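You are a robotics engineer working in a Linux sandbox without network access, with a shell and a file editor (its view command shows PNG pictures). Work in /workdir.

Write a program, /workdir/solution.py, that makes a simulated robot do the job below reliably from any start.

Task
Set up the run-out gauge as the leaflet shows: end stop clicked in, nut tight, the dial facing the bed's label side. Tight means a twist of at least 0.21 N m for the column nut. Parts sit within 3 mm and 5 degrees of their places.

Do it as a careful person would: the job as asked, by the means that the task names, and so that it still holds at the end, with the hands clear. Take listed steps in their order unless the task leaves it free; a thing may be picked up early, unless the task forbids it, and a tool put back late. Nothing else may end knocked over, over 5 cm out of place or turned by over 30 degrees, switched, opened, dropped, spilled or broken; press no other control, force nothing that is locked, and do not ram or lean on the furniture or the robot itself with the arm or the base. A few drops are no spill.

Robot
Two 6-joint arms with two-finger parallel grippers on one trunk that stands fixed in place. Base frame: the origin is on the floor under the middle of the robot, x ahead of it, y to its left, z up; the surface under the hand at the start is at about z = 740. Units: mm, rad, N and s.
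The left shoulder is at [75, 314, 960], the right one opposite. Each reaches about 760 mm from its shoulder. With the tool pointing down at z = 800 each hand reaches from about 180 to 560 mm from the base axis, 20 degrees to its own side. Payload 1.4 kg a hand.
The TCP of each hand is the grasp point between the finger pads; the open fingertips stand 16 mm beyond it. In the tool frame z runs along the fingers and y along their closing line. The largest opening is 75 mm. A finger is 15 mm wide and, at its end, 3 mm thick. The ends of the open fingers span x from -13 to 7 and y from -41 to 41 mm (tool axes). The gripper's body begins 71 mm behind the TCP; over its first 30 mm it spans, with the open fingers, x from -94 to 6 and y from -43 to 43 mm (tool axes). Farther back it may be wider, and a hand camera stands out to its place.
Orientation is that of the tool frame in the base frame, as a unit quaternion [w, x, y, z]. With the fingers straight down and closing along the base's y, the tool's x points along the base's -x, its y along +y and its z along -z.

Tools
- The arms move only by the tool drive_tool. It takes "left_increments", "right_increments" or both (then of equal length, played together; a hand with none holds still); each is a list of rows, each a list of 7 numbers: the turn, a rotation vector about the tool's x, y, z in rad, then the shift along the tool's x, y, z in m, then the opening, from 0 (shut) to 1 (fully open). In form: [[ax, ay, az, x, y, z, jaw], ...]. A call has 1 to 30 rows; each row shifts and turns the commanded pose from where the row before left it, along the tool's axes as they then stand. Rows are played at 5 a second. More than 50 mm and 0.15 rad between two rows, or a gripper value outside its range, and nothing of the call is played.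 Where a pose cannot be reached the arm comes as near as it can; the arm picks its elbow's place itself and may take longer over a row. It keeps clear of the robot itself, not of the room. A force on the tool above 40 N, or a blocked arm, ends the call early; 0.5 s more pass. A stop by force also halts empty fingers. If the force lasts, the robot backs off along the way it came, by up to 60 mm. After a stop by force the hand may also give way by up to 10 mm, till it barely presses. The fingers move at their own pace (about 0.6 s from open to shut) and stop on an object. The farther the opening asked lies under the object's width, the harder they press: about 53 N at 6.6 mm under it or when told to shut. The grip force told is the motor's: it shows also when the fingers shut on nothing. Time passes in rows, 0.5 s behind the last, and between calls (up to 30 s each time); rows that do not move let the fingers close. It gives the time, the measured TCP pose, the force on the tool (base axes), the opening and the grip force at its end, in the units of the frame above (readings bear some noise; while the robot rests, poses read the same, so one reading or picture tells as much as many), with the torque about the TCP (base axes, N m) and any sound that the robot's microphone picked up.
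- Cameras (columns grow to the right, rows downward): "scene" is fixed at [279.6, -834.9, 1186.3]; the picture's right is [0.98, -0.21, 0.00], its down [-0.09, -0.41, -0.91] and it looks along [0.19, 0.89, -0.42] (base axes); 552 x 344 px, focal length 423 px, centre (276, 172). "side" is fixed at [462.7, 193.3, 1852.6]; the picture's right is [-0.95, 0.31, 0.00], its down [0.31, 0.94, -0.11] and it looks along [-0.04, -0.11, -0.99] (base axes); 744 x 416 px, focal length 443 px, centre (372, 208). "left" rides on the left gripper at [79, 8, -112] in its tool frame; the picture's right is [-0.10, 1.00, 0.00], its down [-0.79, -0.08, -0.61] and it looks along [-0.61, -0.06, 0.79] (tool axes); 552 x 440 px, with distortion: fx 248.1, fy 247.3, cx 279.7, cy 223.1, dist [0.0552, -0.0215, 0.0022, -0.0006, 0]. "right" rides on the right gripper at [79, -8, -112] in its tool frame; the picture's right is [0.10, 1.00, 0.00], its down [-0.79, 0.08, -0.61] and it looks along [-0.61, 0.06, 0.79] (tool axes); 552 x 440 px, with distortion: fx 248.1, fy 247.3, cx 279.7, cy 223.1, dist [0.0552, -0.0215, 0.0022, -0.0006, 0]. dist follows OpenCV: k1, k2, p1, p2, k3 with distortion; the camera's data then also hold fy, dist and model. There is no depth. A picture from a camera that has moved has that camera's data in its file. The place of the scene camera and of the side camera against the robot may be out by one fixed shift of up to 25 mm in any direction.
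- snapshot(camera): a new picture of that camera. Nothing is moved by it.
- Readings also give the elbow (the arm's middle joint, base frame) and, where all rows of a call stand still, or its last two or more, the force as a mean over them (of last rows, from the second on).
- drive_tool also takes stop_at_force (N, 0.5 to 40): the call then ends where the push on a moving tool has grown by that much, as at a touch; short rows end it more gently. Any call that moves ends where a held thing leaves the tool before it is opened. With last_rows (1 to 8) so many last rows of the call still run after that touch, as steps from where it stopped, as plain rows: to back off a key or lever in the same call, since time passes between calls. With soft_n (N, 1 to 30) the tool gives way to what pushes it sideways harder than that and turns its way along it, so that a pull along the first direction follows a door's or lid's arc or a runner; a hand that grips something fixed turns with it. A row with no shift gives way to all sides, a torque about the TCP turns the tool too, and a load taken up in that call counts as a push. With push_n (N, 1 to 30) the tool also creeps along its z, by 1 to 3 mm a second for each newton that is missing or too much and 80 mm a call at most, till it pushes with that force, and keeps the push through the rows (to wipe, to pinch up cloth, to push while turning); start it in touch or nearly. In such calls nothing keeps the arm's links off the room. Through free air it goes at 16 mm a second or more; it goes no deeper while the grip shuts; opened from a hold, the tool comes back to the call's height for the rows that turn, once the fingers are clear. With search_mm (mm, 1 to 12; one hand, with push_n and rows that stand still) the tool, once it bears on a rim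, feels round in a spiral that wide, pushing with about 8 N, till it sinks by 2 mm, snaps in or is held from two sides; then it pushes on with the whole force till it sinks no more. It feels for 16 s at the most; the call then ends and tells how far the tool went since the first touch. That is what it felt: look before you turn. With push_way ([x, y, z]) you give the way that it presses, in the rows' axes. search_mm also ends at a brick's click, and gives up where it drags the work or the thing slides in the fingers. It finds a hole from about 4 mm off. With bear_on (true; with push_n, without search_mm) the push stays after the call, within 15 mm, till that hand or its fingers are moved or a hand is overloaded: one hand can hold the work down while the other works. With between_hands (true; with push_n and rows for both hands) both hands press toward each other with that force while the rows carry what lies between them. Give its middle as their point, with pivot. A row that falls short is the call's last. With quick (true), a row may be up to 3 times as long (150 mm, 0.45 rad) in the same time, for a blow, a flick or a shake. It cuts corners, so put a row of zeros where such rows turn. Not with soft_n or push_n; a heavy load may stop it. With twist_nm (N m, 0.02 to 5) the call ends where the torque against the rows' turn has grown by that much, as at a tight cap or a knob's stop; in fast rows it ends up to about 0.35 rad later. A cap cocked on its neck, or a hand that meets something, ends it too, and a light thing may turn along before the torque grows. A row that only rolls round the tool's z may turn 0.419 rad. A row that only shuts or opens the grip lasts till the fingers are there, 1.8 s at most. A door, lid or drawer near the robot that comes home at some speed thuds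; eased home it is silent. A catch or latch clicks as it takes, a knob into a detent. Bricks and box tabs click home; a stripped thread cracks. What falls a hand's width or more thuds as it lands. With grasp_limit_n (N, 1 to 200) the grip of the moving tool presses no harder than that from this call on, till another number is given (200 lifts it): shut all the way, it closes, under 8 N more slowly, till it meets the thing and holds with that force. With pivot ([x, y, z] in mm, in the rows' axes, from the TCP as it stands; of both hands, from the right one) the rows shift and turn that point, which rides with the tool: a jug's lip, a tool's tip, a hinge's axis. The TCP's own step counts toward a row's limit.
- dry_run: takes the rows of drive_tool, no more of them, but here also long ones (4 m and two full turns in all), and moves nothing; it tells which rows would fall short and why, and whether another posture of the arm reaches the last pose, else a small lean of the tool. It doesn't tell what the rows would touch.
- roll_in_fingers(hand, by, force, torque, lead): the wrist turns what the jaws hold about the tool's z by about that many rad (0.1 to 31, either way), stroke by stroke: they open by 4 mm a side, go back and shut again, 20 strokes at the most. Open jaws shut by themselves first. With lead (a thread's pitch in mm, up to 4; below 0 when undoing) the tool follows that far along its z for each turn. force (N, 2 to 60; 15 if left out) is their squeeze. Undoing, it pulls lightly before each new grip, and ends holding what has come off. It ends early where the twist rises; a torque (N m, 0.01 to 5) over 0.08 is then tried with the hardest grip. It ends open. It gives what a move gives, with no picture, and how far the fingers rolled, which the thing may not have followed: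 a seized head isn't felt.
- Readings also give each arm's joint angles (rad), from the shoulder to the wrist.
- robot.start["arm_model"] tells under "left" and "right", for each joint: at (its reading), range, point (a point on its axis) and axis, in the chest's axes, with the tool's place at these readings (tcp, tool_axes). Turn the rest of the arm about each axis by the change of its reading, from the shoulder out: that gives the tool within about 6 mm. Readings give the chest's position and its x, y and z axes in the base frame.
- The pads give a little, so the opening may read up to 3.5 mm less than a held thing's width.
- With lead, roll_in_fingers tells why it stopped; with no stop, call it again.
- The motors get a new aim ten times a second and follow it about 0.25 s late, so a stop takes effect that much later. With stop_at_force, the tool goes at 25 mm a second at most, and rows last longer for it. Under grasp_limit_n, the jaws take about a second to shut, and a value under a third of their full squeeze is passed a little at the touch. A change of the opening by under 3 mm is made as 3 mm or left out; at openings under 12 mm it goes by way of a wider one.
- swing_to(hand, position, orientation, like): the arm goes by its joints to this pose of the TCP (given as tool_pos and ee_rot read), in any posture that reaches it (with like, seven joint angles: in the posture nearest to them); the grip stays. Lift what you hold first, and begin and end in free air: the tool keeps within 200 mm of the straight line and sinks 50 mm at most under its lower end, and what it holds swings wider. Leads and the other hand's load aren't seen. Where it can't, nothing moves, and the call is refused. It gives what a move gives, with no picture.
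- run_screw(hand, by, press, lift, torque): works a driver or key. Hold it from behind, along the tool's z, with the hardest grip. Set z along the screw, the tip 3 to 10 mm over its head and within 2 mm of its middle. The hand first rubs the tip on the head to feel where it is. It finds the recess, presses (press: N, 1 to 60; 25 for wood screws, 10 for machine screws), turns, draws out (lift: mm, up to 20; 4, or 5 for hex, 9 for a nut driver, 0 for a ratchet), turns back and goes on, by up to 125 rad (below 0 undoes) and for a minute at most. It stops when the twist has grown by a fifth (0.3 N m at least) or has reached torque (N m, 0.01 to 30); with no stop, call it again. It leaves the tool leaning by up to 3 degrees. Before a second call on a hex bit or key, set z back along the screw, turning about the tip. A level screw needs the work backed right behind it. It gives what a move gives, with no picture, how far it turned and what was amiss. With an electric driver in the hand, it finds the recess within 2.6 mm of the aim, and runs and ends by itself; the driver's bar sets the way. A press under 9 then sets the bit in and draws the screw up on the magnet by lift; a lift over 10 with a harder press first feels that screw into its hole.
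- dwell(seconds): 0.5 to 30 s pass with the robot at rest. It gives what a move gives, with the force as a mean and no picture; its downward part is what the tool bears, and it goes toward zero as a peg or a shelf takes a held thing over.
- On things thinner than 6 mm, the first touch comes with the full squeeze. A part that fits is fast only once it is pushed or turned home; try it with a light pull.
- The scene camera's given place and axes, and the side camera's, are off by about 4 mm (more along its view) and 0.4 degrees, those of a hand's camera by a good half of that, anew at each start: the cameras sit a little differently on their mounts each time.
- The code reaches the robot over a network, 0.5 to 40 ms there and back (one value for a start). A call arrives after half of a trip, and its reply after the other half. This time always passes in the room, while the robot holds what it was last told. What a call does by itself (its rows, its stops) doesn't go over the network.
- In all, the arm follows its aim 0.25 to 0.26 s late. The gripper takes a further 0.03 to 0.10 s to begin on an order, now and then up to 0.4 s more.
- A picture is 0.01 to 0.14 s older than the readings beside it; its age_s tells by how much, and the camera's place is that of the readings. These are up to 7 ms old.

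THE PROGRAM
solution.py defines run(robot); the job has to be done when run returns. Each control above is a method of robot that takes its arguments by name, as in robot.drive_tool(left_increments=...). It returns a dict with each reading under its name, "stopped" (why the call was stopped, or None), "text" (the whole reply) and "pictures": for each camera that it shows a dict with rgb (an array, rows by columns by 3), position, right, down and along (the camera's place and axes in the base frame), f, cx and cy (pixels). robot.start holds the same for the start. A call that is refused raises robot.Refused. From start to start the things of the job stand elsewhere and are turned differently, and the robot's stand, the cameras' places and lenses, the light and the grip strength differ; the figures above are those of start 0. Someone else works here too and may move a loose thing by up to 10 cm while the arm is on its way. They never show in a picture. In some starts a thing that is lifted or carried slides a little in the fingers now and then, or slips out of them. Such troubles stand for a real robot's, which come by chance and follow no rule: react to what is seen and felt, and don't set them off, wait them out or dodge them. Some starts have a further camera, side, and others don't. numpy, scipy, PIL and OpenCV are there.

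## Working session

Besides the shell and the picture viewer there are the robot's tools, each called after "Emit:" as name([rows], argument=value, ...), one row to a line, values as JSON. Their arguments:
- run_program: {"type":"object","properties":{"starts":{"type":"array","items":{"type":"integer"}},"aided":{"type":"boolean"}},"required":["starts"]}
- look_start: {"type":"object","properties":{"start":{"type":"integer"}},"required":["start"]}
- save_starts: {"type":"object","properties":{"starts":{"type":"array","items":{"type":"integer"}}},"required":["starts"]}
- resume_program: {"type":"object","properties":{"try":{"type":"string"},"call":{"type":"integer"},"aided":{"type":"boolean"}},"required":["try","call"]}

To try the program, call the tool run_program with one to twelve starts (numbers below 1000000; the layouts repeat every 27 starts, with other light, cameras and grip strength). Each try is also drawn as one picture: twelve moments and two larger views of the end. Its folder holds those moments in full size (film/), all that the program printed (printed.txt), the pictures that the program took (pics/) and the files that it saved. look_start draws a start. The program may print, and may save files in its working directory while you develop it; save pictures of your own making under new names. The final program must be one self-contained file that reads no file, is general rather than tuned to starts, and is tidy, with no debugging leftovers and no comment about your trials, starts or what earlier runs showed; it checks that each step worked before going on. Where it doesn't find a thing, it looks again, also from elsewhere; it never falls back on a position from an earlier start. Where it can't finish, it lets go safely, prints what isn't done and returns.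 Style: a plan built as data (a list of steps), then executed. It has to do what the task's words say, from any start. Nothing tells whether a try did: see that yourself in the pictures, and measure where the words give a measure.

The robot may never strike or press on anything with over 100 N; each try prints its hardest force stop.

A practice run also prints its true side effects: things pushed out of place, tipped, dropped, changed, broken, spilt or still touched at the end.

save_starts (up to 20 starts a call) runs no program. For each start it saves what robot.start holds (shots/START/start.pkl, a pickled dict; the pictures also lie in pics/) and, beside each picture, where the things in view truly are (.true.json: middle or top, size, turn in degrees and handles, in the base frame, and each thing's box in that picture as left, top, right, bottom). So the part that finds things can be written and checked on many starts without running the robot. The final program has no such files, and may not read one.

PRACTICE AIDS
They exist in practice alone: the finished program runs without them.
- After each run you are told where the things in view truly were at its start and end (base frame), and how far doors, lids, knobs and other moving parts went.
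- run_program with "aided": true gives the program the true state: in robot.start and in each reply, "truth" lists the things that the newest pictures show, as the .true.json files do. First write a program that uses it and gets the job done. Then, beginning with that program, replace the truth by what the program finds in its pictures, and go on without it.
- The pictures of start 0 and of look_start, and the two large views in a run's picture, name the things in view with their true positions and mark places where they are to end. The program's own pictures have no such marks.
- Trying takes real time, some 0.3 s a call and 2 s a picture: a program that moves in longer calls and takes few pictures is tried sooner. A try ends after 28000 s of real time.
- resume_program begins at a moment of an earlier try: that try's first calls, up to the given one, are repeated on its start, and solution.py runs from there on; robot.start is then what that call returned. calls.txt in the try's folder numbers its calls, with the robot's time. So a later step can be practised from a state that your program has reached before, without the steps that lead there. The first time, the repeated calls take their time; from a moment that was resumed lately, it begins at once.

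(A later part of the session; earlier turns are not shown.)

```bash
cd /workdir && cat src/d_cell.py
```

```text
# ------------------------------------------------------------------------------- what is known, and how well

class Filter:
    """A Kalman filter over the errors of its members: arms, cameras and things."""

    def __init__(self):
        self.members, self.cov = [], np.zeros((0, 0))

    def join(self, member, cov):
        size = len(self.cov)
        self.cov = np.pad(self.cov, (0, len(cov)))
        self.cov[size:, size:] = cov
        self.members.append(member)
        return slice(size, len(self.cov))

    def link(self, frame, base):
        """The pose of a frame in a base frame (None for the room), and how it moves with the errors."""
        motion = frame.motion() - (base.motion() if base else 0)
        return (inverse(base.pose) if base else HERE) @ frame.pose, adjoint(inverse(frame.pose)) @ motion

    def doubt(self, frame, base):
        A = self.link(frame, base)[1]
        return A @ self.cov @ A.T

    def learn(self, frame, base, measured, weight, pull=np.zeros(6)):
        """Takes in evidence on the pose of a frame in a base frame."""
        total = np.zeros(len(self.cov))
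        for _ in range(3):
            M, A = self.link(frame, base)
            PA = self.cov @ A.T
            gain = PA @ np.linalg.inv(np.eye(6) + weight @ A @ PA)
            step = gain @ (pull + weight @ (to_vector(inverse(M) @ measured) + A @ total)) - total
            total += step
            for member in self.members:
                member.correct(step[member.slot])
            if np.abs(A @ step * [1, 1, 1, 200, 200, 200]).max() < 1:
                break
        self.cov -= gain @ weight @ PA.T
        self.cov = (self.cov + self.cov.T) / 2


class Frame:
    """Something with an uncertain pose on a parent: a frame, an arm's tool, or None for the room."""

    def __init__(self, belief, parent, local, cov):
        self.belief, self.parent, self.local = belief, parent, local
        self.slot = belief.join(self, cov)

    @property
    def pose(self):
        return self.parent.pose @ self.local if self.parent else self.local

    def motion(self):
        J = self.parent.motion() if self.parent else np.zeros((6, len(self.belief.cov)))
        J[:, self.slot] += adjoint(self.pose)
        return J

    def correct(self, step):
        self.local = self.local @ from_vector(step)

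    def loosen(self, cov):
        self.belief.cov[self.slot, self.slot] += cov

    def attach(self, parent):
        """Changes the parent and keeps the pose."""
        self.local, A = self.belief.link(self, parent)
        self.parent, cov = parent, self.belief.cov
        cov[self.slot] = A @ cov
        cov[:, self.slot] = cov @ A.T

    def move(self, M):
        """Moves the frame by M, given in its own axes."""
        A, cov = adjoint(inverse(M)), self.belief.cov
        self.local = self.local @ M
        cov[self.slot] = A @ cov[self.slot]
        cov[:, self.slot] = cov[:, self.slot] @ A.T

    def put(self, parent, local, cov):
        """Forgets what was known of the pose."""
        self.parent, self.local = parent, local
        self.belief.cov[self.slot] = self.belief.cov[:, self.slot] = 0
        self.loosen(cov)


class Thing(Frame):
    def __init__(self, belief, kind, parent=None, local=HERE, cov=np.zeros((6, 6))):
        super().__init__(belief, parent, local, cov)
        self.kind, self.shape = kind, kind.shape
        self.lost, self.stored, self.fell, self.fitted = parent is None, parent is not None, False, False
        self.score, self.hints = 0, []   # its best fit so far, and places where it may have been glimpsed

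    @property
    def known(self):
        return not self.lost and (not isinstance(self.parent, Thing) or self.parent.known)

    @property
    def middle(self):
        return (self.pose @ [*self.shape.centre, 1])[:3]

    @property
    def free(self):
        return not (self.fitted or self.stored)

    @property
    def root(self):
        return self.parent.root if isinstance(self.parent, Thing) else self

    def lose(self, fell=False):
        self.hints = [(9, np.r_[self.middle[:2], TABLE])]
        self.put(None, self.pose, 0)
        self.lost, self.fell, self.fitted, self.stored, self.score = True, self.fell or fell, False, False, 0

    def lay(self, near, rest):
        """Sets the thing level on the table near a pose, the same way up as rest."""
        lean = near[:3, :3] @ rest[:3, :3].T
        level = pose(p=[*near[:2, 3], rest[2, 3]]) @ turn(Z, np.arctan2(lean[1, 0], lean[0, 0])) @ pose(rest[:3, :3])
        self.put(None, level, self.cov_in_room(0, 0, .15, .1, .1, 0, at=level))

    def slack(self):
        """The covariance of a small mishap: a slide in the fingers, a nudge, or a part that is not home."""
        if isinstance(self.parent, Arm):
            return self.parent.cov_of_held(4, .1, 4, .5, 10, .5)
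        return self.cov_in_room(2, 2, 4, 4, 4, 5) if self.parent else self.cov_in_room(7, 7, 0, 0, 0, 6)

    def cov_in_room(self, *sd, at=None):
        """A covariance given along the room's axes, about the thing's middle, in the thing's frame."""
        A = adjoint(pose((self.pose if at is None else at)[:3, :3].T, self.shape.centre))
        return A @ spread(*sd) @ A.T


class Arm:
    """An arm: its readings, the errors between them and its true pose, and its commands."""
    OFFSET, SAG, LASH, DRIFT, FOOT = (slice(6 * k, 6 * k + 6) for k in range(5))
    ERRORS = np.r_[np.zeros(6), np.array([0, .04, .05, .3, .4, 0, -.1, -.02, 0, 0, -.06, -.06]) * DEG, np.zeros(12)]
    DRIFT_SD = np.array([.08, .06, .06, .14, .14, .16]) * DEG
    ERROR_SD = np.r_[np.array([1, 1, 1, 2.5, 3, 3.5, 0, .05, .05, .3, .4, .4, .08, .04, .04, .08, .08, .08]) * DEG,
                     DRIFT_SD, 8, 8, 6, .7 * DEG, .7 * DEG, 0]
    FRICTION = np.array([.21, .45, .33, .23, .28, .28]) * DEG
    STIFFNESS = np.array([70, 65, 70, 11, 9, 10]) * 1000.   # N mm a rad

    def __init__(self, cell, name, side):
        self.cell, self.name, self.side = cell, name, side
        self.held, self.width = None, 0   # the thing in the fingers and its width between them
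        start = cell.robot.start
        self.foot = shift(*start['arm_model'][name]['point'][0][:2]) @ pose(p=start['chest position'])
        self.errors, self.lash, self.angles, self.jaw = self.ERRORS.copy(), np.zeros(6), None, 1.
        self.slot = cell.belief.join(self, np.diag(self.ERROR_SD ** 2))
        self.read(start)
        self.aim, self.trials = self.angles, 6   # the standing command, and over how many moves it is averaged
        picture = start['pictures'][name]
        U, _, V = np.linalg.svd(np.transpose([picture['right'], picture['down'], picture['along']]))
        mount = inverse(self.foot @ link_frames(side, self.angles)[-1]) @ pose(U @ V, picture['position'])
        self.camera = Frame(cell.belief, self, mount, spread(2, 2.2, 3, .3, .3, .3))
        self.table_colour = None

    def read(self, reply):
        """Takes the readings of a reply; the small errors are drawn anew as the joints move."""
        tool = link_frames(self.side, np.delete(reply[f'{self.name}_joint angles'], 2))[-1]
        tool[:3, 3] = reply[f'{self.name}_tool_pos'] - self.foot[:3, 3]
        angles = solve_joints(self.side, tool)
        moved = np.zeros(6) if self.angles is None else angles - self.angles
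        if np.abs(moved).max() > .003:
            self.lash = np.clip(self.lash + moved / (.12 * DEG), -1, 1)
            kept = .97 * np.exp(-np.abs(moved).sum() / 1.5)
            drift, cov = np.arange(self.slot.start, self.slot.stop)[self.DRIFT], self.cell.belief.cov
            self.errors[self.DRIFT] *= kept
            cov[drift] *= kept
            cov[:, drift] *= kept
            cov[drift, drift] += (1 - kept ** 2) * self.DRIFT_SD ** 2
        self.angles, self.torques = angles, gravity_torques(self.side, angles)
        self.opening = reply[f'{self.name}_grip_width']
        self.correct(0)

    def correct(self, step):
        self.errors += step
        self.base = self.foot @ from_vector(self.errors[self.FOOT])
        self.joints = self.angles + self.joint_errors(self.torques)
        self.frames = [self.base @ F for F in link_frames(self.side, self.joints)]
        self.pose = self.frames[-1]

    def joint_errors(self, torques):
        e = self.errors
        return e[self.OFFSET] + e[self.SAG] * torques + e[self.LASH] * self.lash + e[self.DRIFT]

    def motion(self):
        J, axes = np.zeros((6, len(self.cell.belief.cov))), joint_axes(self.side, self.frames)
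        J[:, self.slot] = np.hstack([axes, axes * self.torques, axes * self.lash, axes, adjoint(self.base)])
        return J

    def solve(self, tools):
        return solve_joints(self.side, inverse(self.base) @ tools)

    def strain(self, tools):
        """A cost that grows toward the joints' limits; infinite for tool poses out of reach."""
        angles = self.solve(tools) - self.errors[self.OFFSET]
        room = np.minimum(angles - JOINT_LOW, JOINT_HIGH - angles)
        return np.where(room.min(-1) > .08, (.05 / np.maximum(room, .01)).sum(-1), np.inf)

    def solids(self):
        """The arm's shapes with their poses."""
        return hand_solids(self.pose, self.opening) + [(shape, self.frames[k]) for k, shape in LINKS.items()]

    def follow(self, path, free=True, **options):
        """Plays true joint angles, one set a row, with each command led by the joint's friction."""
        lead, last, rows = self.aim - self.angles, self.angles, []
        for joints in path:
            angles = np.clip(joints - self.joint_errors(gravity_torques(self.side, joints)), JOINT_LOW, JOINT_HIGH)
            lead, last = np.clip(lead + 8 * (angles - last), -self.FRICTION, self.FRICTION), angles
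            rows.append(self.row_to(angles + lead))
        reply = self.play(rows, **options)
        if free and not reply['stopped']:
            self.aim, self.trials = self.aim + (self.angles + lead - self.aim) / self.trials, min(self.trials + 1, 14)
        return reply

    def row_to(self, aim):
        before, after = link_frames(self.side, np.array([self.aim, aim]))[-1]
        step, self.aim = to_vector(inverse(before) @ after), aim
        return [*step[3:], *step[:3] / 1000]

    def play(self, rows, **options):
        for first in range(0, len(rows), 30):
            chunk = [[*map(float, row), self.jaw] for row in rows[first:first + 30]]
            reply = self.cell.robot.drive_tool(**{f'{self.name}_increments': chunk}, **options)
            for arm in self.cell.arms:
                arm.read(reply)
            if reply['stopped']:
                self.aim = self.angles
                break
        if self.held and self.opening < self.width - 5:
            self.held.lose(fell=True)
            name, self.held = self.held.kind.name, None
            raise Trouble(f'the {name} has slipped out of the fingers')
        return reply

    def press(self, force=0, twist=0):
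        """Bears down on the held part with a force (N) and a clockwise twist (N m); with neither it relaxes."""
        at = self.held.pose[:3, 3] if self.held else self.pose[:3, 3]
        load = -np.r_[force * Z, np.cross(at, force * Z) + 1000 * twist * Z]
        wanted = self.angles + load @ joint_axes(self.side, self.frames) / self.STIFFNESS
        rows = [self.row_to(aim) for aim in np.linspace(self.aim, wanted, 4)[1:]]
        return self.play(rows + [np.zeros(6)] * 2 * bool(force or twist))

    def cov_of_held(self, *sd):
        """A covariance given along the tool's axes, about the pads, in the frame of the held thing."""
        A = adjoint(inverse(self.held.local) @ pose(p=PAD))
        return A @ spread(*sd) @ A.T

    def set_opening(self, opening, **options):
        self.jaw = float(np.clip(opening / FULL_OPENING, 0, 1))
        return self.play([np.zeros(6)] * 2, **options)


def hand_solids(tool, opening):
    fingers = [(finger, tool @ shift(y=side * opening / 2)) for side, finger in FINGERS.items()]
    return fingers + [(PALM, tool), (CAMERA, tool)]


ZONE = np.array([[140, -540], [800, 640]])    # the part of the table that the arms can reach
HIGH = 130                                    # the hands keep this high over the table while a thing is lost
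GONE, SEEN, FOUND, SURE = .33, .48, .57, .8   # shares of a thing's edges that a picture bears out


class Cell:
    """The robot, the things, and the pictures that tie them together."""

    def __init__(self, robot):
        self.robot, self.belief, self.rng = robot, Filter(), np.random.default_rng(0)
        self.arms, self.things = [], []
        self.floor = HIGH
        self.occupied = np.zeros((0, 2))
        self.field = self.fence = ConvexHull(box((-100, 470), (-470, 560))).equations
        for name, side in (('left', -1), ('right', 1)):
            self.arms.append(Arm(self, name, side))

    def add(self, kind, *where):
        self.things.append(Thing(self.belief, kind, *where))
        return self.things[-1]

    def fence_in(self):
        """Notes the patch of table that the things stand on; beyond it stands what is not part of the job."""
        corners = [apply(t.pose, np.vstack(t.shape.corners))[:, :2] for t in self.things if t.known]
        hull = ConvexHull(np.vstack([self.occupied, *corners]))
        self.occupied, self.field = hull.points[hull.vertices], hull.equations
        self.fence = ConvexHull(np.r_[self.occupied, box((-100, 230), (-470, 560))]).equations
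        self.floor = 0

    def other(self, arm):
        return self.arms[arm is self.arms[0]]

    def blockers(self, camera, arm, but):
        """What may hide things from an arm's camera at the given pose."""
        solids = [(t.shape, t.pose, -.3) for t in self.things if t.known and t is not but]
        solids += [(shape, M, .8) for shape, M in hand_solids(camera @ inverse(arm.camera.local), arm.opening)[:3]]
        solids += [(shape, M, 1.5) for shape, M in self.other(arm).solids()]
        back = inverse(camera)
        return [(shape, back @ M, grow) for shape, M, grow in solids]

    def snapshot(self, arm):
        return View(self.robot.snapshot(camera=arm.name)['pictures'][arm.name])

    def take_in(self, arm, frame, shape, result, offset=HERE):
        """Gives a fit to the filter, less the certainty that blur and shading do not allow."""
        eye = inverse(result.pose)[:3, 3]
        far = np.linalg.norm(eye - shape.centre)
        sight = (eye - shape.centre) / far
        blur = .05 + far / 1800
        floor = np.diag([blur ** 2] * 3 + [(.001 + blur / shape.radius) ** 2] * 3)
        floor[:3, :3] += np.outer(sight, sight) * (far * blur / shape.radius) ** 2
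        if shape is BAR.shape:   # the width of a thin, shiny rod says little about how far its ends are
            dip = np.r_[0, 0, 0, np.cross(sight, Z) / 4]
            floor += np.outer(dip, dip) + np.pad(np.outer(sight, sight), (0, 3)) * (far / 8) ** 2
        A = adjoint(pose(p=shape.centre))
        soften = adjoint(inverse(offset)).T @ np.linalg.inv(np.eye(6) + result.weight @ A @ floor @ A.T)
        self.belief.learn(frame, arm.camera, result.pose @ inverse(offset),
                          soften @ result.weight @ adjoint(inverse(offset)), soften @ result.pull)

    def check_mount(self, arm, view):
        """Fits the fingers' outlines, which tells how the camera sits on the hand."""
        for finger, offset in 2 * hand_solids(HERE, arm.opening)[:2] if arm.opening > 20 and not arm.held else ():
            A = adjoint(inverse(offset))
            result = fit(view, finger, inverse(arm.camera.local) @ offset,
                         A @ self.belief.doubt(arm, arm.camera) @ A.T, [], self.rng)
            if result and result.found > .6:
                self.take_in(arm, arm, finger, result, offset)

    def match(self, arm, view, thing, extra=0):
        """Fits a thing near its believed pose, or as much further off as extra allows."""
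        M, A = self.belief.link(thing, arm.camera)
        cov = A @ self.belief.cov @ A.T + spread(.15, .15, .15, .15, .15, .15) + extra
        return fit(view, thing.shape, M, cov, self.blockers(arm.camera.pose, arm, thing), self.rng)

    def observe(self, arm, view=None, last=(), within=380):
        """Updates all things that an arm's camera shows well; returns the fits by thing."""
        view, fits, eye = view or self.snapshot(arm), {}, arm.camera.pose[:3, 3]
        far = {t: np.linalg.norm(t.middle - eye) for t in self.things if t.known}
        for thing in sorted(far, key=lambda t: (t in last, far[t] / t.shape.radius)):
            if thing in last or far[thing] < min(within, 14 * thing.shape.radius) + thing.shape.radius:
                result = self.match(arm, view, thing)
                if result and thing in last and thing.free and result.found < SURE:
                    wider = self.match(arm, view, thing, thing.slack())
                    if wider and wider.found > max(result.found + .1, FOUND) and wider.shown > .7 * result.shown:
                        thing.loosen(thing.slack())
                        result = wider
                fits[thing] = result
                if result and result.found > SEEN and (result.shown > .3 or thing in last):
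                    self.take_in(arm, thing, thing.shape, result)
                    thing.score = max(thing.score, result.found * (result.shown > .7))
        return fits

    def table_grid(self, arm, view, step, height=0):
        """Points over the table that the view shows, and their pixels."""
        x, y = np.meshgrid(*(np.arange(low, high, step) for low, high in ZONE.T))
        points = np.c_[x.ravel(), y.ravel(), np.full(x.size, TABLE + height)]
        Q = apply(inverse(arm.camera.pose), points)
        shown = view.shows(Q) & (np.linalg.norm(Q, axis=1) < 620)
        return points[shown], Q[shown]

    def learn_table_colour(self, arm, view):
        """Takes the commonest colour where the table should be, if it is a grey."""
        points, Q = self.table_grid(arm, view, 14)
        Q = Q[(points[:, 0] > 280) & unhidden(Q, self.blockers(arm.camera.pose, arm, None))]
        if len(Q) > 100:
            colours = view.read(cv2.blur(view.image, (3, 3)), view.project(Q)[None])[0]
            tones = np.log(colours + 4) @ np.array([[0, 1, 0], [4, -4, 0], [0, -4, 4]]).T
            alike = np.abs(tones[:, None] - tones[::4]).max(-1) < .15
            arm.table_colour = np.median(colours[alike[:, alike.sum(0).argmax()]], 0)

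    def guesses(self, arm, view, thing, mask):
        """Poses of a thing on the table whose outline best covers the mask, best first."""
        shape, back, found = thing.shape, inverse(arm.camera.pose), []
        inside = shape.skin(shape.radius / 3)
        inside = shape.centre + .9 * (inside[self.rng.permutation(len(inside))[:40]] - shape.centre)
        step = np.clip(shape.radius / 6, 3.5, 9)
        for rest in thing.kind.stands + (thing.kind.falls if thing.fell else []):
            body = apply(rest, np.vstack(shape.corners))
            middle = (body.min(0) + body.max(0)) / 2
            spots, Q = self.table_grid(arm, view, step, middle[2] - TABLE)
            if not len(Q):
                continue
            near = cv2.blur(mask, (9, 9))[tuple(view.project(Q).astype(int).T[::-1])] > .15
            spots = self.rng.permutation(spots[near])[:1500]
            if not len(spots):
                continue
            ring = outline(*np.ptp(body, axis=0)[:2] + 14, 7, shape.radius / 5)[0] + [0, 0, TABLE - middle[2]]
            yaws = spins(Z, 36 if shape.radius > 40 else 24) @ pose(p=-middle) @ rest
            for yaw in yaws:
                marks = np.r_[apply(yaw, inside), apply(yaw @ inverse(rest) @ pose(p=middle), ring)]
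                values = view.read(mask, view.project(apply(back, spots)[:, None] + marks @ back[:3, :3].T))
                scores = values[:, :len(inside)].mean(1) - .7 * values[:, len(inside):].mean(1)
                found += [(scores[k], pose(p=spots[k]) @ yaw) for k in np.argsort(-scores)[:12]]
        chosen = []
        for score, M in sorted(found, key=lambda entry: -entry[0]):
            if score < .3 or len(chosen) == 10:
                break
            if all(thing.kind.distance(M, N) > .35 * shape.radius for _, N in chosen):
                chosen.append((score, M))
        return chosen, step

    def find(self, arm, view, thing):
        """Looks for a thing all over the table in one view; where it is known, only a better match counts."""
        kind, back, best = thing.kind, inverse(arm.camera.pose), (0, None, None)
        mask, others = view.coloured(kind.colours, arm.table_colour), self.blockers(arm.camera.pose, arm, None)
        for shape, M, _ in others:
            view.erase(mask, shape, M)
        guesses, step = self.guesses(arm, view, thing, mask)
        for score, M in guesses:
            if thing.known and np.linalg.norm(apply(M, kind.shape.centre[None]) - thing.middle) < kind.shape.radius:
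                continue
            blockers = others + [(t.shape, back @ M @ t.local, -.3) for t in self.things if t.parent is thing]
            A = adjoint(inverse(M)) @ arm.camera.motion()
            cov = A @ self.belief.cov @ A.T + thing.cov_in_room(100, 100, .1, .1, .1, 6, at=M)
            J = view.motion(back @ M, kind.shape.centre[None])[0]
            cov -= cov @ J.T @ np.linalg.solve(J @ cov @ J.T + np.eye(2) * (.7 * step) ** 2, J @ cov)
            result = fit(view, kind.shape, back @ M, cov, blockers, self.rng)
            if result:
                thing.hints.append((score + result.found, apply(M, kind.shape.centre[None])[0]))
                if result.shown > .55 and self.colours_agree(arm, view, kind, result.pose, blockers):
                    best = max(best, (result.found + .3 * score, M, result), key=lambda entry: entry[0])
        _, M, result = best
        if result and result.found > max(FOUND, (thing.score + .05) * thing.known):
            thing.lay(arm.camera.pose @ result.pose, M)
            thing.loosen(thing.cov_in_room(100, 100, 0, 0, 0, 30))
            thing.lost, thing.score, thing.hints = False, result.found, []
            self.take_in(arm, thing, thing.shape, result)
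            self.tell_from_twins(arm, view, thing)

    def tell_from_twins(self, arm, view, thing):
        """Turns a thing on the table to whichever of its look-alike poses fits the view best."""
        M, blockers = inverse(arm.camera.pose) @ thing.pose, self.blockers(arm.camera.pose, arm, thing)
        cov = thing.cov_in_room(1, 1, .3, .3, .3, 5)
        fits = [fit(view, thing.shape, M @ twin, cov, blockers, self.rng) for twin in thing.kind.twins]
        scores = [result.evidence(*thing.kind.telltale) if result else 0 for result in fits]
        if fits and max(scores) > 1.3 * max(scores[0], 0) + 1:
            thing.move(thing.kind.twins[np.argmax(scores)])
            thing.loosen(thing.cov_in_room(3, 3, 0, 0, 0, 10))
            self.take_in(arm, thing, thing.shape, fits[np.argmax(scores)])

    def scan(self, arm):
        """Takes a picture, updates what is known, and looks in it for what is lost."""
        view = self.snapshot(arm)
        self.check_mount(arm, view)
        self.observe(arm, view, within=520)
        self.learn_table_colour(arm, view)
        for thing in sorted(self.things, key=lambda t: not t.lost) if arm.table_colour is not None else ():
            if thing.lost or (thing.parent is None and thing.score < SURE):
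                self.find(arm, view, thing)

    @staticmethod
    def colours_agree(arm, view, kind, M, blockers):
        """Whether the marks that tell a thing's ends or faces apart have their colours, and some are in sight."""
        votes, eye = [], inverse(M)[:3, 3]
        for colour, points in kind.marks:
            points = np.array(points, float)
            Q = apply(M, points)
            Q = Q[view.shows(Q) & unhidden(Q, blockers) & ~kind.shape.hides(eye, points, 0)]
            if len(Q):
                votes.append(view.read(view.coloured([colour], arm.table_colour), view.project(Q)[None]).mean() > .3)
        return not kind.marks or (bool(votes) and all(votes))
```

```bash
cd /workdir && cat src/e_plan.py src/f_move.py
```

```text
# ------------------------------------------------------------------------------------------- planning

ROOM = 25.   # a clearance beyond this is as good as any
POST = Shape(9).rod(110, 0, 150).done()


def placed(balls, poses):
    return np.concatenate([apply(poses, balls[:, :3]), np.broadcast_to(balls[:, 3:], (len(poses), len(balls), 1))], -1)


def skin_balls(shape, step, radius):
    return np.pad(shape.skin(step), ((0, 0), (0, 1)), constant_values=radius)


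def gaps(balls, solids):
    """The least gap between each set of balls and the solids."""
    least = np.full(len(balls), ROOM)
    low, high = balls[..., :3].min(1), balls[..., :3].max(1)
    for shape, M in solids:
        corners = apply(M, np.array(box(*zip(shape.low, shape.high))))
        sets = np.flatnonzero(((low < corners.max(0) + ROOM) & (high > corners.min(0) - ROOM)).all(1))
        points = apply(inverse(M), balls[sets, :, :3])
        k, i = np.nonzero(((points > shape.low - ROOM) & (points < shape.high + ROOM)).all(-1))
        for part in np.array_split(np.arange(len(k)), len(k) // 20000 + 1) if len(k) else ():
            np.minimum.at(least, sets[k[part]], shape.gap(points[k[part], i[part]]) - balls[sets[k[part]], i[part], 3])
    return least


def clearance(cell, arm, balls, ignore=(), other=False):
    """The least gap from each set of balls to the table, the things, the unseen surroundings and the robot."""
    if not len(balls):
        return np.zeros(0)
    solids = [(t.shape, t.pose) for t in cell.things if t.known and t not in ignore and t is not arm.held]
    solids += [(TRUNK, HERE)] + [(POST, a.foot) for a in cell.arms] + (cell.other(arm).solids() if other else [])
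    height = balls[..., 2] - TABLE
    outside = (balls[..., :2] @ cell.fence[:, :2].T + cell.fence[:, 2]).max(-1, initial=-1e3)
    free = np.minimum(height - cell.floor, np.maximum(75 + height / 4 - outside, height - 310)) - balls[..., 3]
    return np.minimum(free.min(1), gaps(balls, solids))


def way_clearance(cell, arm, joints, ignore=()):
    """The clearance of the whole arm, with what it holds, at each set of joint angles."""
    frames = [arm.base @ F for F in link_frames(arm.side, joints)]
    balls = [placed(hand_balls(round(arm.opening)), frames[-1])]
    balls += [placed(skin_balls(LINKS[k], 40, 8), frames[k]) for k in (2, 3)]
    if arm.held:
        balls.append(placed(skin_balls(arm.held.shape, 8, 0), frames[-1] @ arm.held.local))
    return clearance(cell, arm, np.concatenate(balls, 1), ignore, True)


def joint_line(arm, a, b, step):
    """Joint angles from a (left out) to b, so many that the hand moves by step at most from one to the next."""
    tools = link_frames(arm.side, np.linspace(a, b, 9))[-1]
    length = 8 * max(max(distance, 260 * angle) for distance, angle in map(apart, tools, tools[1:]))
    return np.linspace(a, b, int(max(length, 220 * np.abs(b - a).max()) / step) + 2)[1:]


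def find_way(cell, arm, tool):
    """Corners of a free way through joint space to a tool pose, or None."""
    ends = np.array([arm.joints, arm.solve(tool)])
    tools = arm.base @ link_frames(arm.side, ends)[-1]
    end_room = way_clearance(cell, arm, ends)
    if end_room[1] < 2:
        return None

    @lru_cache(None)
    def is_free(a, b):
        joints = joint_line(arm, np.array(a), np.array(b), 16)
        points = (arm.base @ link_frames(arm.side, joints)[-1])[:, :3, 3]
        need = (end_room - 2 + .12 * np.linalg.norm(points[:, None] - tools[:, :3, 3], axis=-1)).min(1)
        return (way_clearance(cell, arm, joints) > np.minimum(need, 18)).all()

    def exits(M):
        inward = unit((arm.foot[:3, 3] - M[:3, 3]) * [1, 1, 0])
        poses = np.array([pose(p=up * Z + near * inward) @ M @ shift(z=-back) for up, near, back in (
            (50, 0, 0), (0, 0, 70), (60, 20, 50), (130, 30, 0), (110, 110, 0), (180, 90, 0), (20, 90, 40))])
        return [()] + [(tuple(q),) for q in arm.solve(poses[np.isfinite(arm.strain(poses))])]

    rest = arm.solve(rest_pose(arm))
    middles = [(), (tuple(rest),)] + [(tuple(np.clip(q, JOINT_LOW + .2, JOINT_HIGH - .2)),) for q in
                                      (ends.mean(0) + rest) / 2 + cell.rng.normal(0, .3, (6, 6))]
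    first, last = [(tuple(q),) for q in ends]
    leave = [a for a in exits(tools[0]) if not a or is_free(*first, *a)]
    arrive = [b for b in exits(tools[1]) if not b or is_free(*b, *last)]
    ways = [first + a + middle + b + last for a, middle, b in product(leave, middles, arrive)]
    for way in sorted(ways, key=lambda way: np.linalg.norm(np.diff(way, axis=0), axis=1).sum() + .15 * len(way)):
        if all(is_free(a, b) for a, b in zip(way, way[1:])):
            return np.array(way)
    return None


def rest_pose(arm):
    return shift(270, -arm.side * 320, 990) @ turn(Y, -15 * DEG) @ DOWN


SIGHT = np.array([-np.sin(18 * DEG), 0, np.cos(18 * DEG)])   # where the camera's view is free, tool axes
ATTITUDES = combine(spins(Z, 18), turn(Y, np.arange(0, -80, -12) * DEG), DOWN, turn(Z, np.arange(-75, 76, 25) * DEG))


def viewpoints(cell, arm, target, distance, liking, keep_off):
    """Free tool poses whose camera looks at a point, best first; liking gives a cost by line of sight."""
    sights, tools, costs = ATTITUDES[:, :3, :3] @ SIGHT, [], []
    for scale, cost in ((1, 0), (1.25, .5), (1.6, 1.2)):
        tools.append(pose(p=target - sights * distance * scale) @ ATTITUDES @ pose(p=-arm.camera.local[:3, 3]))
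        moved = np.linalg.norm(arm.solve(tools[-1]) - arm.joints, axis=1)
        costs.append(cost + liking(sights) + .5 * arm.strain(tools[-1]) + .15 * moved)
    tools, costs = np.concatenate(tools), np.concatenate(costs)
    order = np.argsort(costs)[:min(400, np.isfinite(costs).sum())]
    for batch in np.array_split(order, len(order) // 25 + 1) if len(order) else ():
        room = gaps(placed(hand_balls(round(arm.opening)), tools[batch]), keep_off)
        yield from tools[batch[np.minimum(room, way_clearance(cell, arm, arm.solve(tools[batch]))) > 18]]


@dataclass
class Move:
    """What to do next with a part: a grip on it (in its frame), and where it is to be first."""
    what: str   # 'pick', 'fit', 'set down' or 'hand over'
    cost: float
    arm: Arm = None
    tool: np.ndarray = None
    width: float = 0
    place: np.ndarray = None   # in the room, or for a fit in the frame of the goal


class Route:
    """The cheapest way to get a part to its goal: in one grip, or with set-downs or a hand-over."""
    SET_DOWN, HAND_OVER = 2.5, 4.
    IN_THE_AIR = combine(shift((340, 410, 410), (0, -70, 70), (940, 970, 970)),
                         pose(Rotation.random(700, random_state=1).as_matrix()))

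    def __init__(self, cell, thing, goal, depth, turned):
        self.cell, self.thing, self.kind, self.depth, self.turned = cell, thing, thing.kind, depth, turned
        self.goals = goal @ self.kind.symmetry
        self.to_go = {arm: self.fitting(arm, self.kind.tools, self.kind.widths).min(1) + self.kind.costs
                      for arm in cell.arms}
        self.stations = None

    def fitting(self, arm, tools, widths):
        """Costs of fitting the part, by grip and by goal; one that is to be turned needs room for strokes."""
        cost = self.stance(arm, self.goals, tools, widths, self.depth)
        return cost + self.turned * .6 / np.maximum(np.isfinite(cost).mean(1, keepdims=True) - .08, .01)

    def stance(self, arm, places, tools, widths, depth):
        """Costs of gripping or letting go, by grip and by the part's place."""
        tools = (places[None] @ tools[:, None]).reshape(-1, 4, 4)
        widths, cost = np.repeat(widths, len(places)), arm.strain(tools)
        low = apply(tools, np.array([[7, 0, 16], [-94, 0, -38], [106, 0, -100]]))[..., 2].min(1) < TABLE
        cost[low | (tools[:, 2, 2] > .2)] = np.inf
        k = np.flatnonzero(np.isfinite(cost))
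        cost[k] += .3 * (arm.strain(shift(z=depth + 15) @ tools[k]) + arm.strain(tools[k] @ shift(z=-50)))
        cost[k] += (np.arccos(np.clip(-tools[k, 2, 2], -1, 1)) / (45 * DEG)) ** 2
        for width in np.unique(widths):
            k, room = np.flatnonzero(np.isfinite(cost) & (widths == width)), ROOM
            for opening, up, back in ((opening_for(width), 0, 0), (width, 0, 0), (opening_for(width), 0, 30)):
                balls = placed(hand_balls(opening), shift(z=up) @ tools[k] @ shift(z=-back))
                room = np.minimum(room, clearance(self.cell, arm, balls, [self.thing]))
                cost[k[room < 1.2]] = np.inf
                k, room = k[room >= 1.2], room[room >= 1.2]
            cost[k] += 2 / room
        return cost.reshape(-1, len(places))

    def free_spots(self):
        """A few places on the table, among the things, with the most room round them."""
        x, y = np.meshgrid(np.arange(220, 620, 12), np.arange(-420, 520, 12))
        spots = np.c_[x.ravel(), y.ravel(), np.full(x.size, TABLE + 6)]
        room = np.minimum(85, 45 + self.kind.shape.radius - (spots[:, :2] @ self.cell.field[:, :2].T
                                                             + self.cell.field[:, 2]).max(1) * 2)
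        for other in self.cell.things:
            if other.known and other is not self.thing:
                room = np.minimum(room, other.shape.gap(apply(inverse(other.pose), spots)))
        chosen = []
        for arm, reach in product(self.cell.arms, (290, 420)):
            worth = room - .12 * np.abs(np.linalg.norm(spots[:, :2] - arm.foot[:2, 3], axis=1) - reach)
            best = np.argmax(np.where(room > self.kind.shape.radius + 8, worth, -1e3))
            if room[best] > self.kind.shape.radius + 8:
                chosen.append(spots[best] * [1, 1, 0])
        return np.unique(chosen, axis=0).reshape(-1, 3)

    def add_stations(self):
        """Lets the cost to go of every grip profit from setting the part down and taking it anew."""
        kind, self.stations = self.kind, np.zeros((0, 4, 4))
        rests = [pose(p=-apply(M, kind.shape.centre[None])[0] * [1, 1, 0]) @ M for M in kind.stands]
        if rests:
            self.stations = combine(pose(p=self.free_spots()), spins(Z, 18), rests)
        if len(self.stations):
            at = {arm: self.stance(arm, self.stations, kind.tools, kind.widths, 5) + .3 * kind.costs[:, None]
                  for arm in self.cell.arms}
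            for _ in range(2):
                self.from_station = np.min([(at[arm] + self.to_go[arm][:, None]).min(0) for arm in at], 0)
                for arm in at:
                    self.to_go[arm] = np.minimum(self.to_go[arm], self.SET_DOWN + (at[arm] + self.from_station).min(1))

    def hand_overs(self, giver, tools, widths):
        """For each of the giver's grips, the best hand-over."""
        taker, kind = self.cell.other(giver), self.kind
        best = np.argsort(self.to_go[taker])[:max(12, 160 // len(kind.symmetry))]
        best = best[np.isfinite(self.to_go[taker][best])]
        if not len(best):
            return [Move('hand over', np.inf)] * len(tools)
        takes, grips = combine(kind.symmetry, kind.tools[best]), np.tile(best, len(kind.symmetry))
        places = self.IN_THE_AIR @ pose(p=-kind.shape.centre)
        take_cost = np.array([taker.strain(places @ take) for take in takes]) + self.to_go[taker][grips, None]
        moves = []
        for tool, width in zip(tools, widths):
            cost = take_cost + giver.strain(places @ tool)
            room = np.zeros(len(takes))
            for wide in np.unique(kind.widths[grips]):
                k = np.flatnonzero((kind.widths[grips] == wide) & np.isfinite(cost.min(1)))
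                if len(k):
                    room[k] = np.min([gaps(placed(hand_balls(a), takes[k]), hand_solids(tool, b)) for a, b in (
                        (opening_for(wide), width), (wide, opening_for(width)), (wide, width))], 0)
            cost += np.where(room > 4, 10 / np.maximum(room, 4), np.inf)[:, None] + self.HAND_OVER
            moves.append(Move('hand over', np.inf))
            for k, s in zip(*np.unravel_index(np.argsort(cost, None)[:15], cost.shape)):
                if np.isfinite(cost[k, s]) and self.can_meet(giver, places[s] @ tool, places[s] @ takes[k]):
                    moves[-1] = Move('hand over', cost[k, s], taker, takes[k], kind.widths[grips[k]], places[s])
                    break
        return moves

    def can_meet(self, giver, give, take):
        """Whether both hands have room at these poses and can back off from them."""
        for arm, tool in ((giver, give), (self.cell.other(giver), take)):
            tools = tool @ shift(z=(0, -70))
            if not np.isfinite(arm.strain(tools)).all() or clearance(
                    self.cell, arm, placed(hand_balls(FULL_OPENING), tools), [self.thing]).min() < 18:
                return False
        return True

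    def pick(self):
        """The grip to begin with."""
        kind, places, moves = self.kind, self.thing.pose @ self.kind.symmetry, []
        lift = self.depth if self.thing.parent else 5
        cost = {arm: self.stance(arm, places, kind.tools, kind.widths, lift) + .5 * kind.costs[:, None]
                for arm in self.cell.arms}

        def move(arm, grip, to_go):
            return Move('pick', cost[arm][grip].min() + to_go, arm,
                        kind.symmetry[cost[arm][grip].argmin()] @ kind.tools[grip], kind.widths[grip])

        def best():
            for arm in cost:
                grip = np.argmin(cost[arm].min(1) + self.to_go[arm])
                moves.append(move(arm, grip, self.to_go[arm][grip]))
            return min(moves, key=lambda m: m.cost)

        if best().cost > self.SET_DOWN + 3.5:
            self.add_stations()
        if best().cost > self.HAND_OVER + 5:
            for arm in cost:
                grips = np.argsort(cost[arm].min(1))[:24]
                grips = grips[np.isfinite(cost[arm].min(1)[grips])]
                for grip, over in zip(grips, self.hand_overs(arm, kind.tools[grips], kind.widths[grips])):
                    moves.append(move(arm, grip, over.cost))
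        return best()

    def carry(self, arm, width):
        """Where to take the part from the grip that the arm has on it."""
        tool, widths = inverse(self.thing.local)[None], np.array([width])
        cost = self.fitting(arm, tool, widths)[0]
        moves = [Move('fit', cost.min(), arm, place=self.kind.symmetry[cost.argmin()])]
        if moves[0].cost > self.SET_DOWN + 4:
            if self.stations is None:
                self.add_stations()
            if len(self.stations):
                places = combine(self.stations, self.kind.symmetry[:2])
                cost = self.stance(arm, places, tool, widths, 5)[0] + self.SET_DOWN
                cost += np.repeat(self.from_station, len(places) // len(self.stations))
                moves.append(Move('set down', cost.min(), arm, place=places[cost.argmin()]))
        if min(m.cost for m in moves) > self.HAND_OVER + 4:
            moves += self.hand_overs(arm, tool, widths)
        return min(moves, key=lambda m: m.cost)



# --------------------------------------------------------------------------------------------- motion

def travel(cell, arm, tool):
    """Takes the hand through free air to a pose; the other hand makes room if it has to."""
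    way = find_way(cell, arm, tool)
    if way is None and not cell.other(arm).held and park(cell, cell.other(arm)):
        way = find_way(cell, arm, tool)
    if way is None:
        raise Trouble(f'no free way for the {arm.name} hand')
    follow_way(arm, way)


def follow_way(arm, way):
    legs = [np.r_[joint_line(arm, a, b, 30), [b]] for a, b in zip(way, way[1:])]
    stopped = arm.follow(np.vstack(legs))['stopped']
    if stopped:
        raise Trouble(f'the {arm.name} arm was stopped on its way: {stopped}')


def park(cell, arm):
    """Takes a hand to its resting place; True if it has moved."""
    way = find_way(cell, arm, rest_pose(arm)) if apart(arm.pose, rest_pose(arm))[0] > 30 else None
    if way is not None:
        follow_way(arm, way)
    return way is not None


def line(arm, tool, step=12, **options):
    """Moves the hand straight to a pose, by step mm a row."""
    distance, angle = apart(arm.pose, tool)
    return arm.follow(arm.solve(between(arm.pose, tool, int(max(distance, 260 * angle) / step) + 1)), **options)


def settle(arm, tool, within=1.2):
    """Repeats a move until the readings agree with the pose."""
    for _ in range(3):
        distance, angle = apart(arm.pose, tool)
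        if max(distance, 60 * angle) < within:
            break
        line(arm, tool, 6)


def look_at(cell, arm, target, distance, liking, keep_off=()):
    """Points an arm's camera at a target; False if there is no way to."""
    for tool in islice(viewpoints(cell, arm, target, distance, liking, keep_off), 4):
        way = find_way(cell, arm, tool)
        if way is not None:
            follow_way(arm, way)
            return True
    return False


def from_above(sights):
    return 6 * (1 + sights[:, 2])


def approach(cell, arm, grip):
    """Takes the open hand to a place behind a grip, from which its camera sees the thing."""
    tools = np.array([shift(z=up) @ grip @ shift(z=-back) for up, back in ((10, 60), (25, 40), (0, 45), (0, 30))])
    for tool in tools[np.isfinite(arm.strain(tools))]:
        if way_clearance(cell, arm, arm.solve(tool[None]))[0] > 6:
            return travel(cell, arm, tool)
    travel(cell, arm, tools[-1])
```

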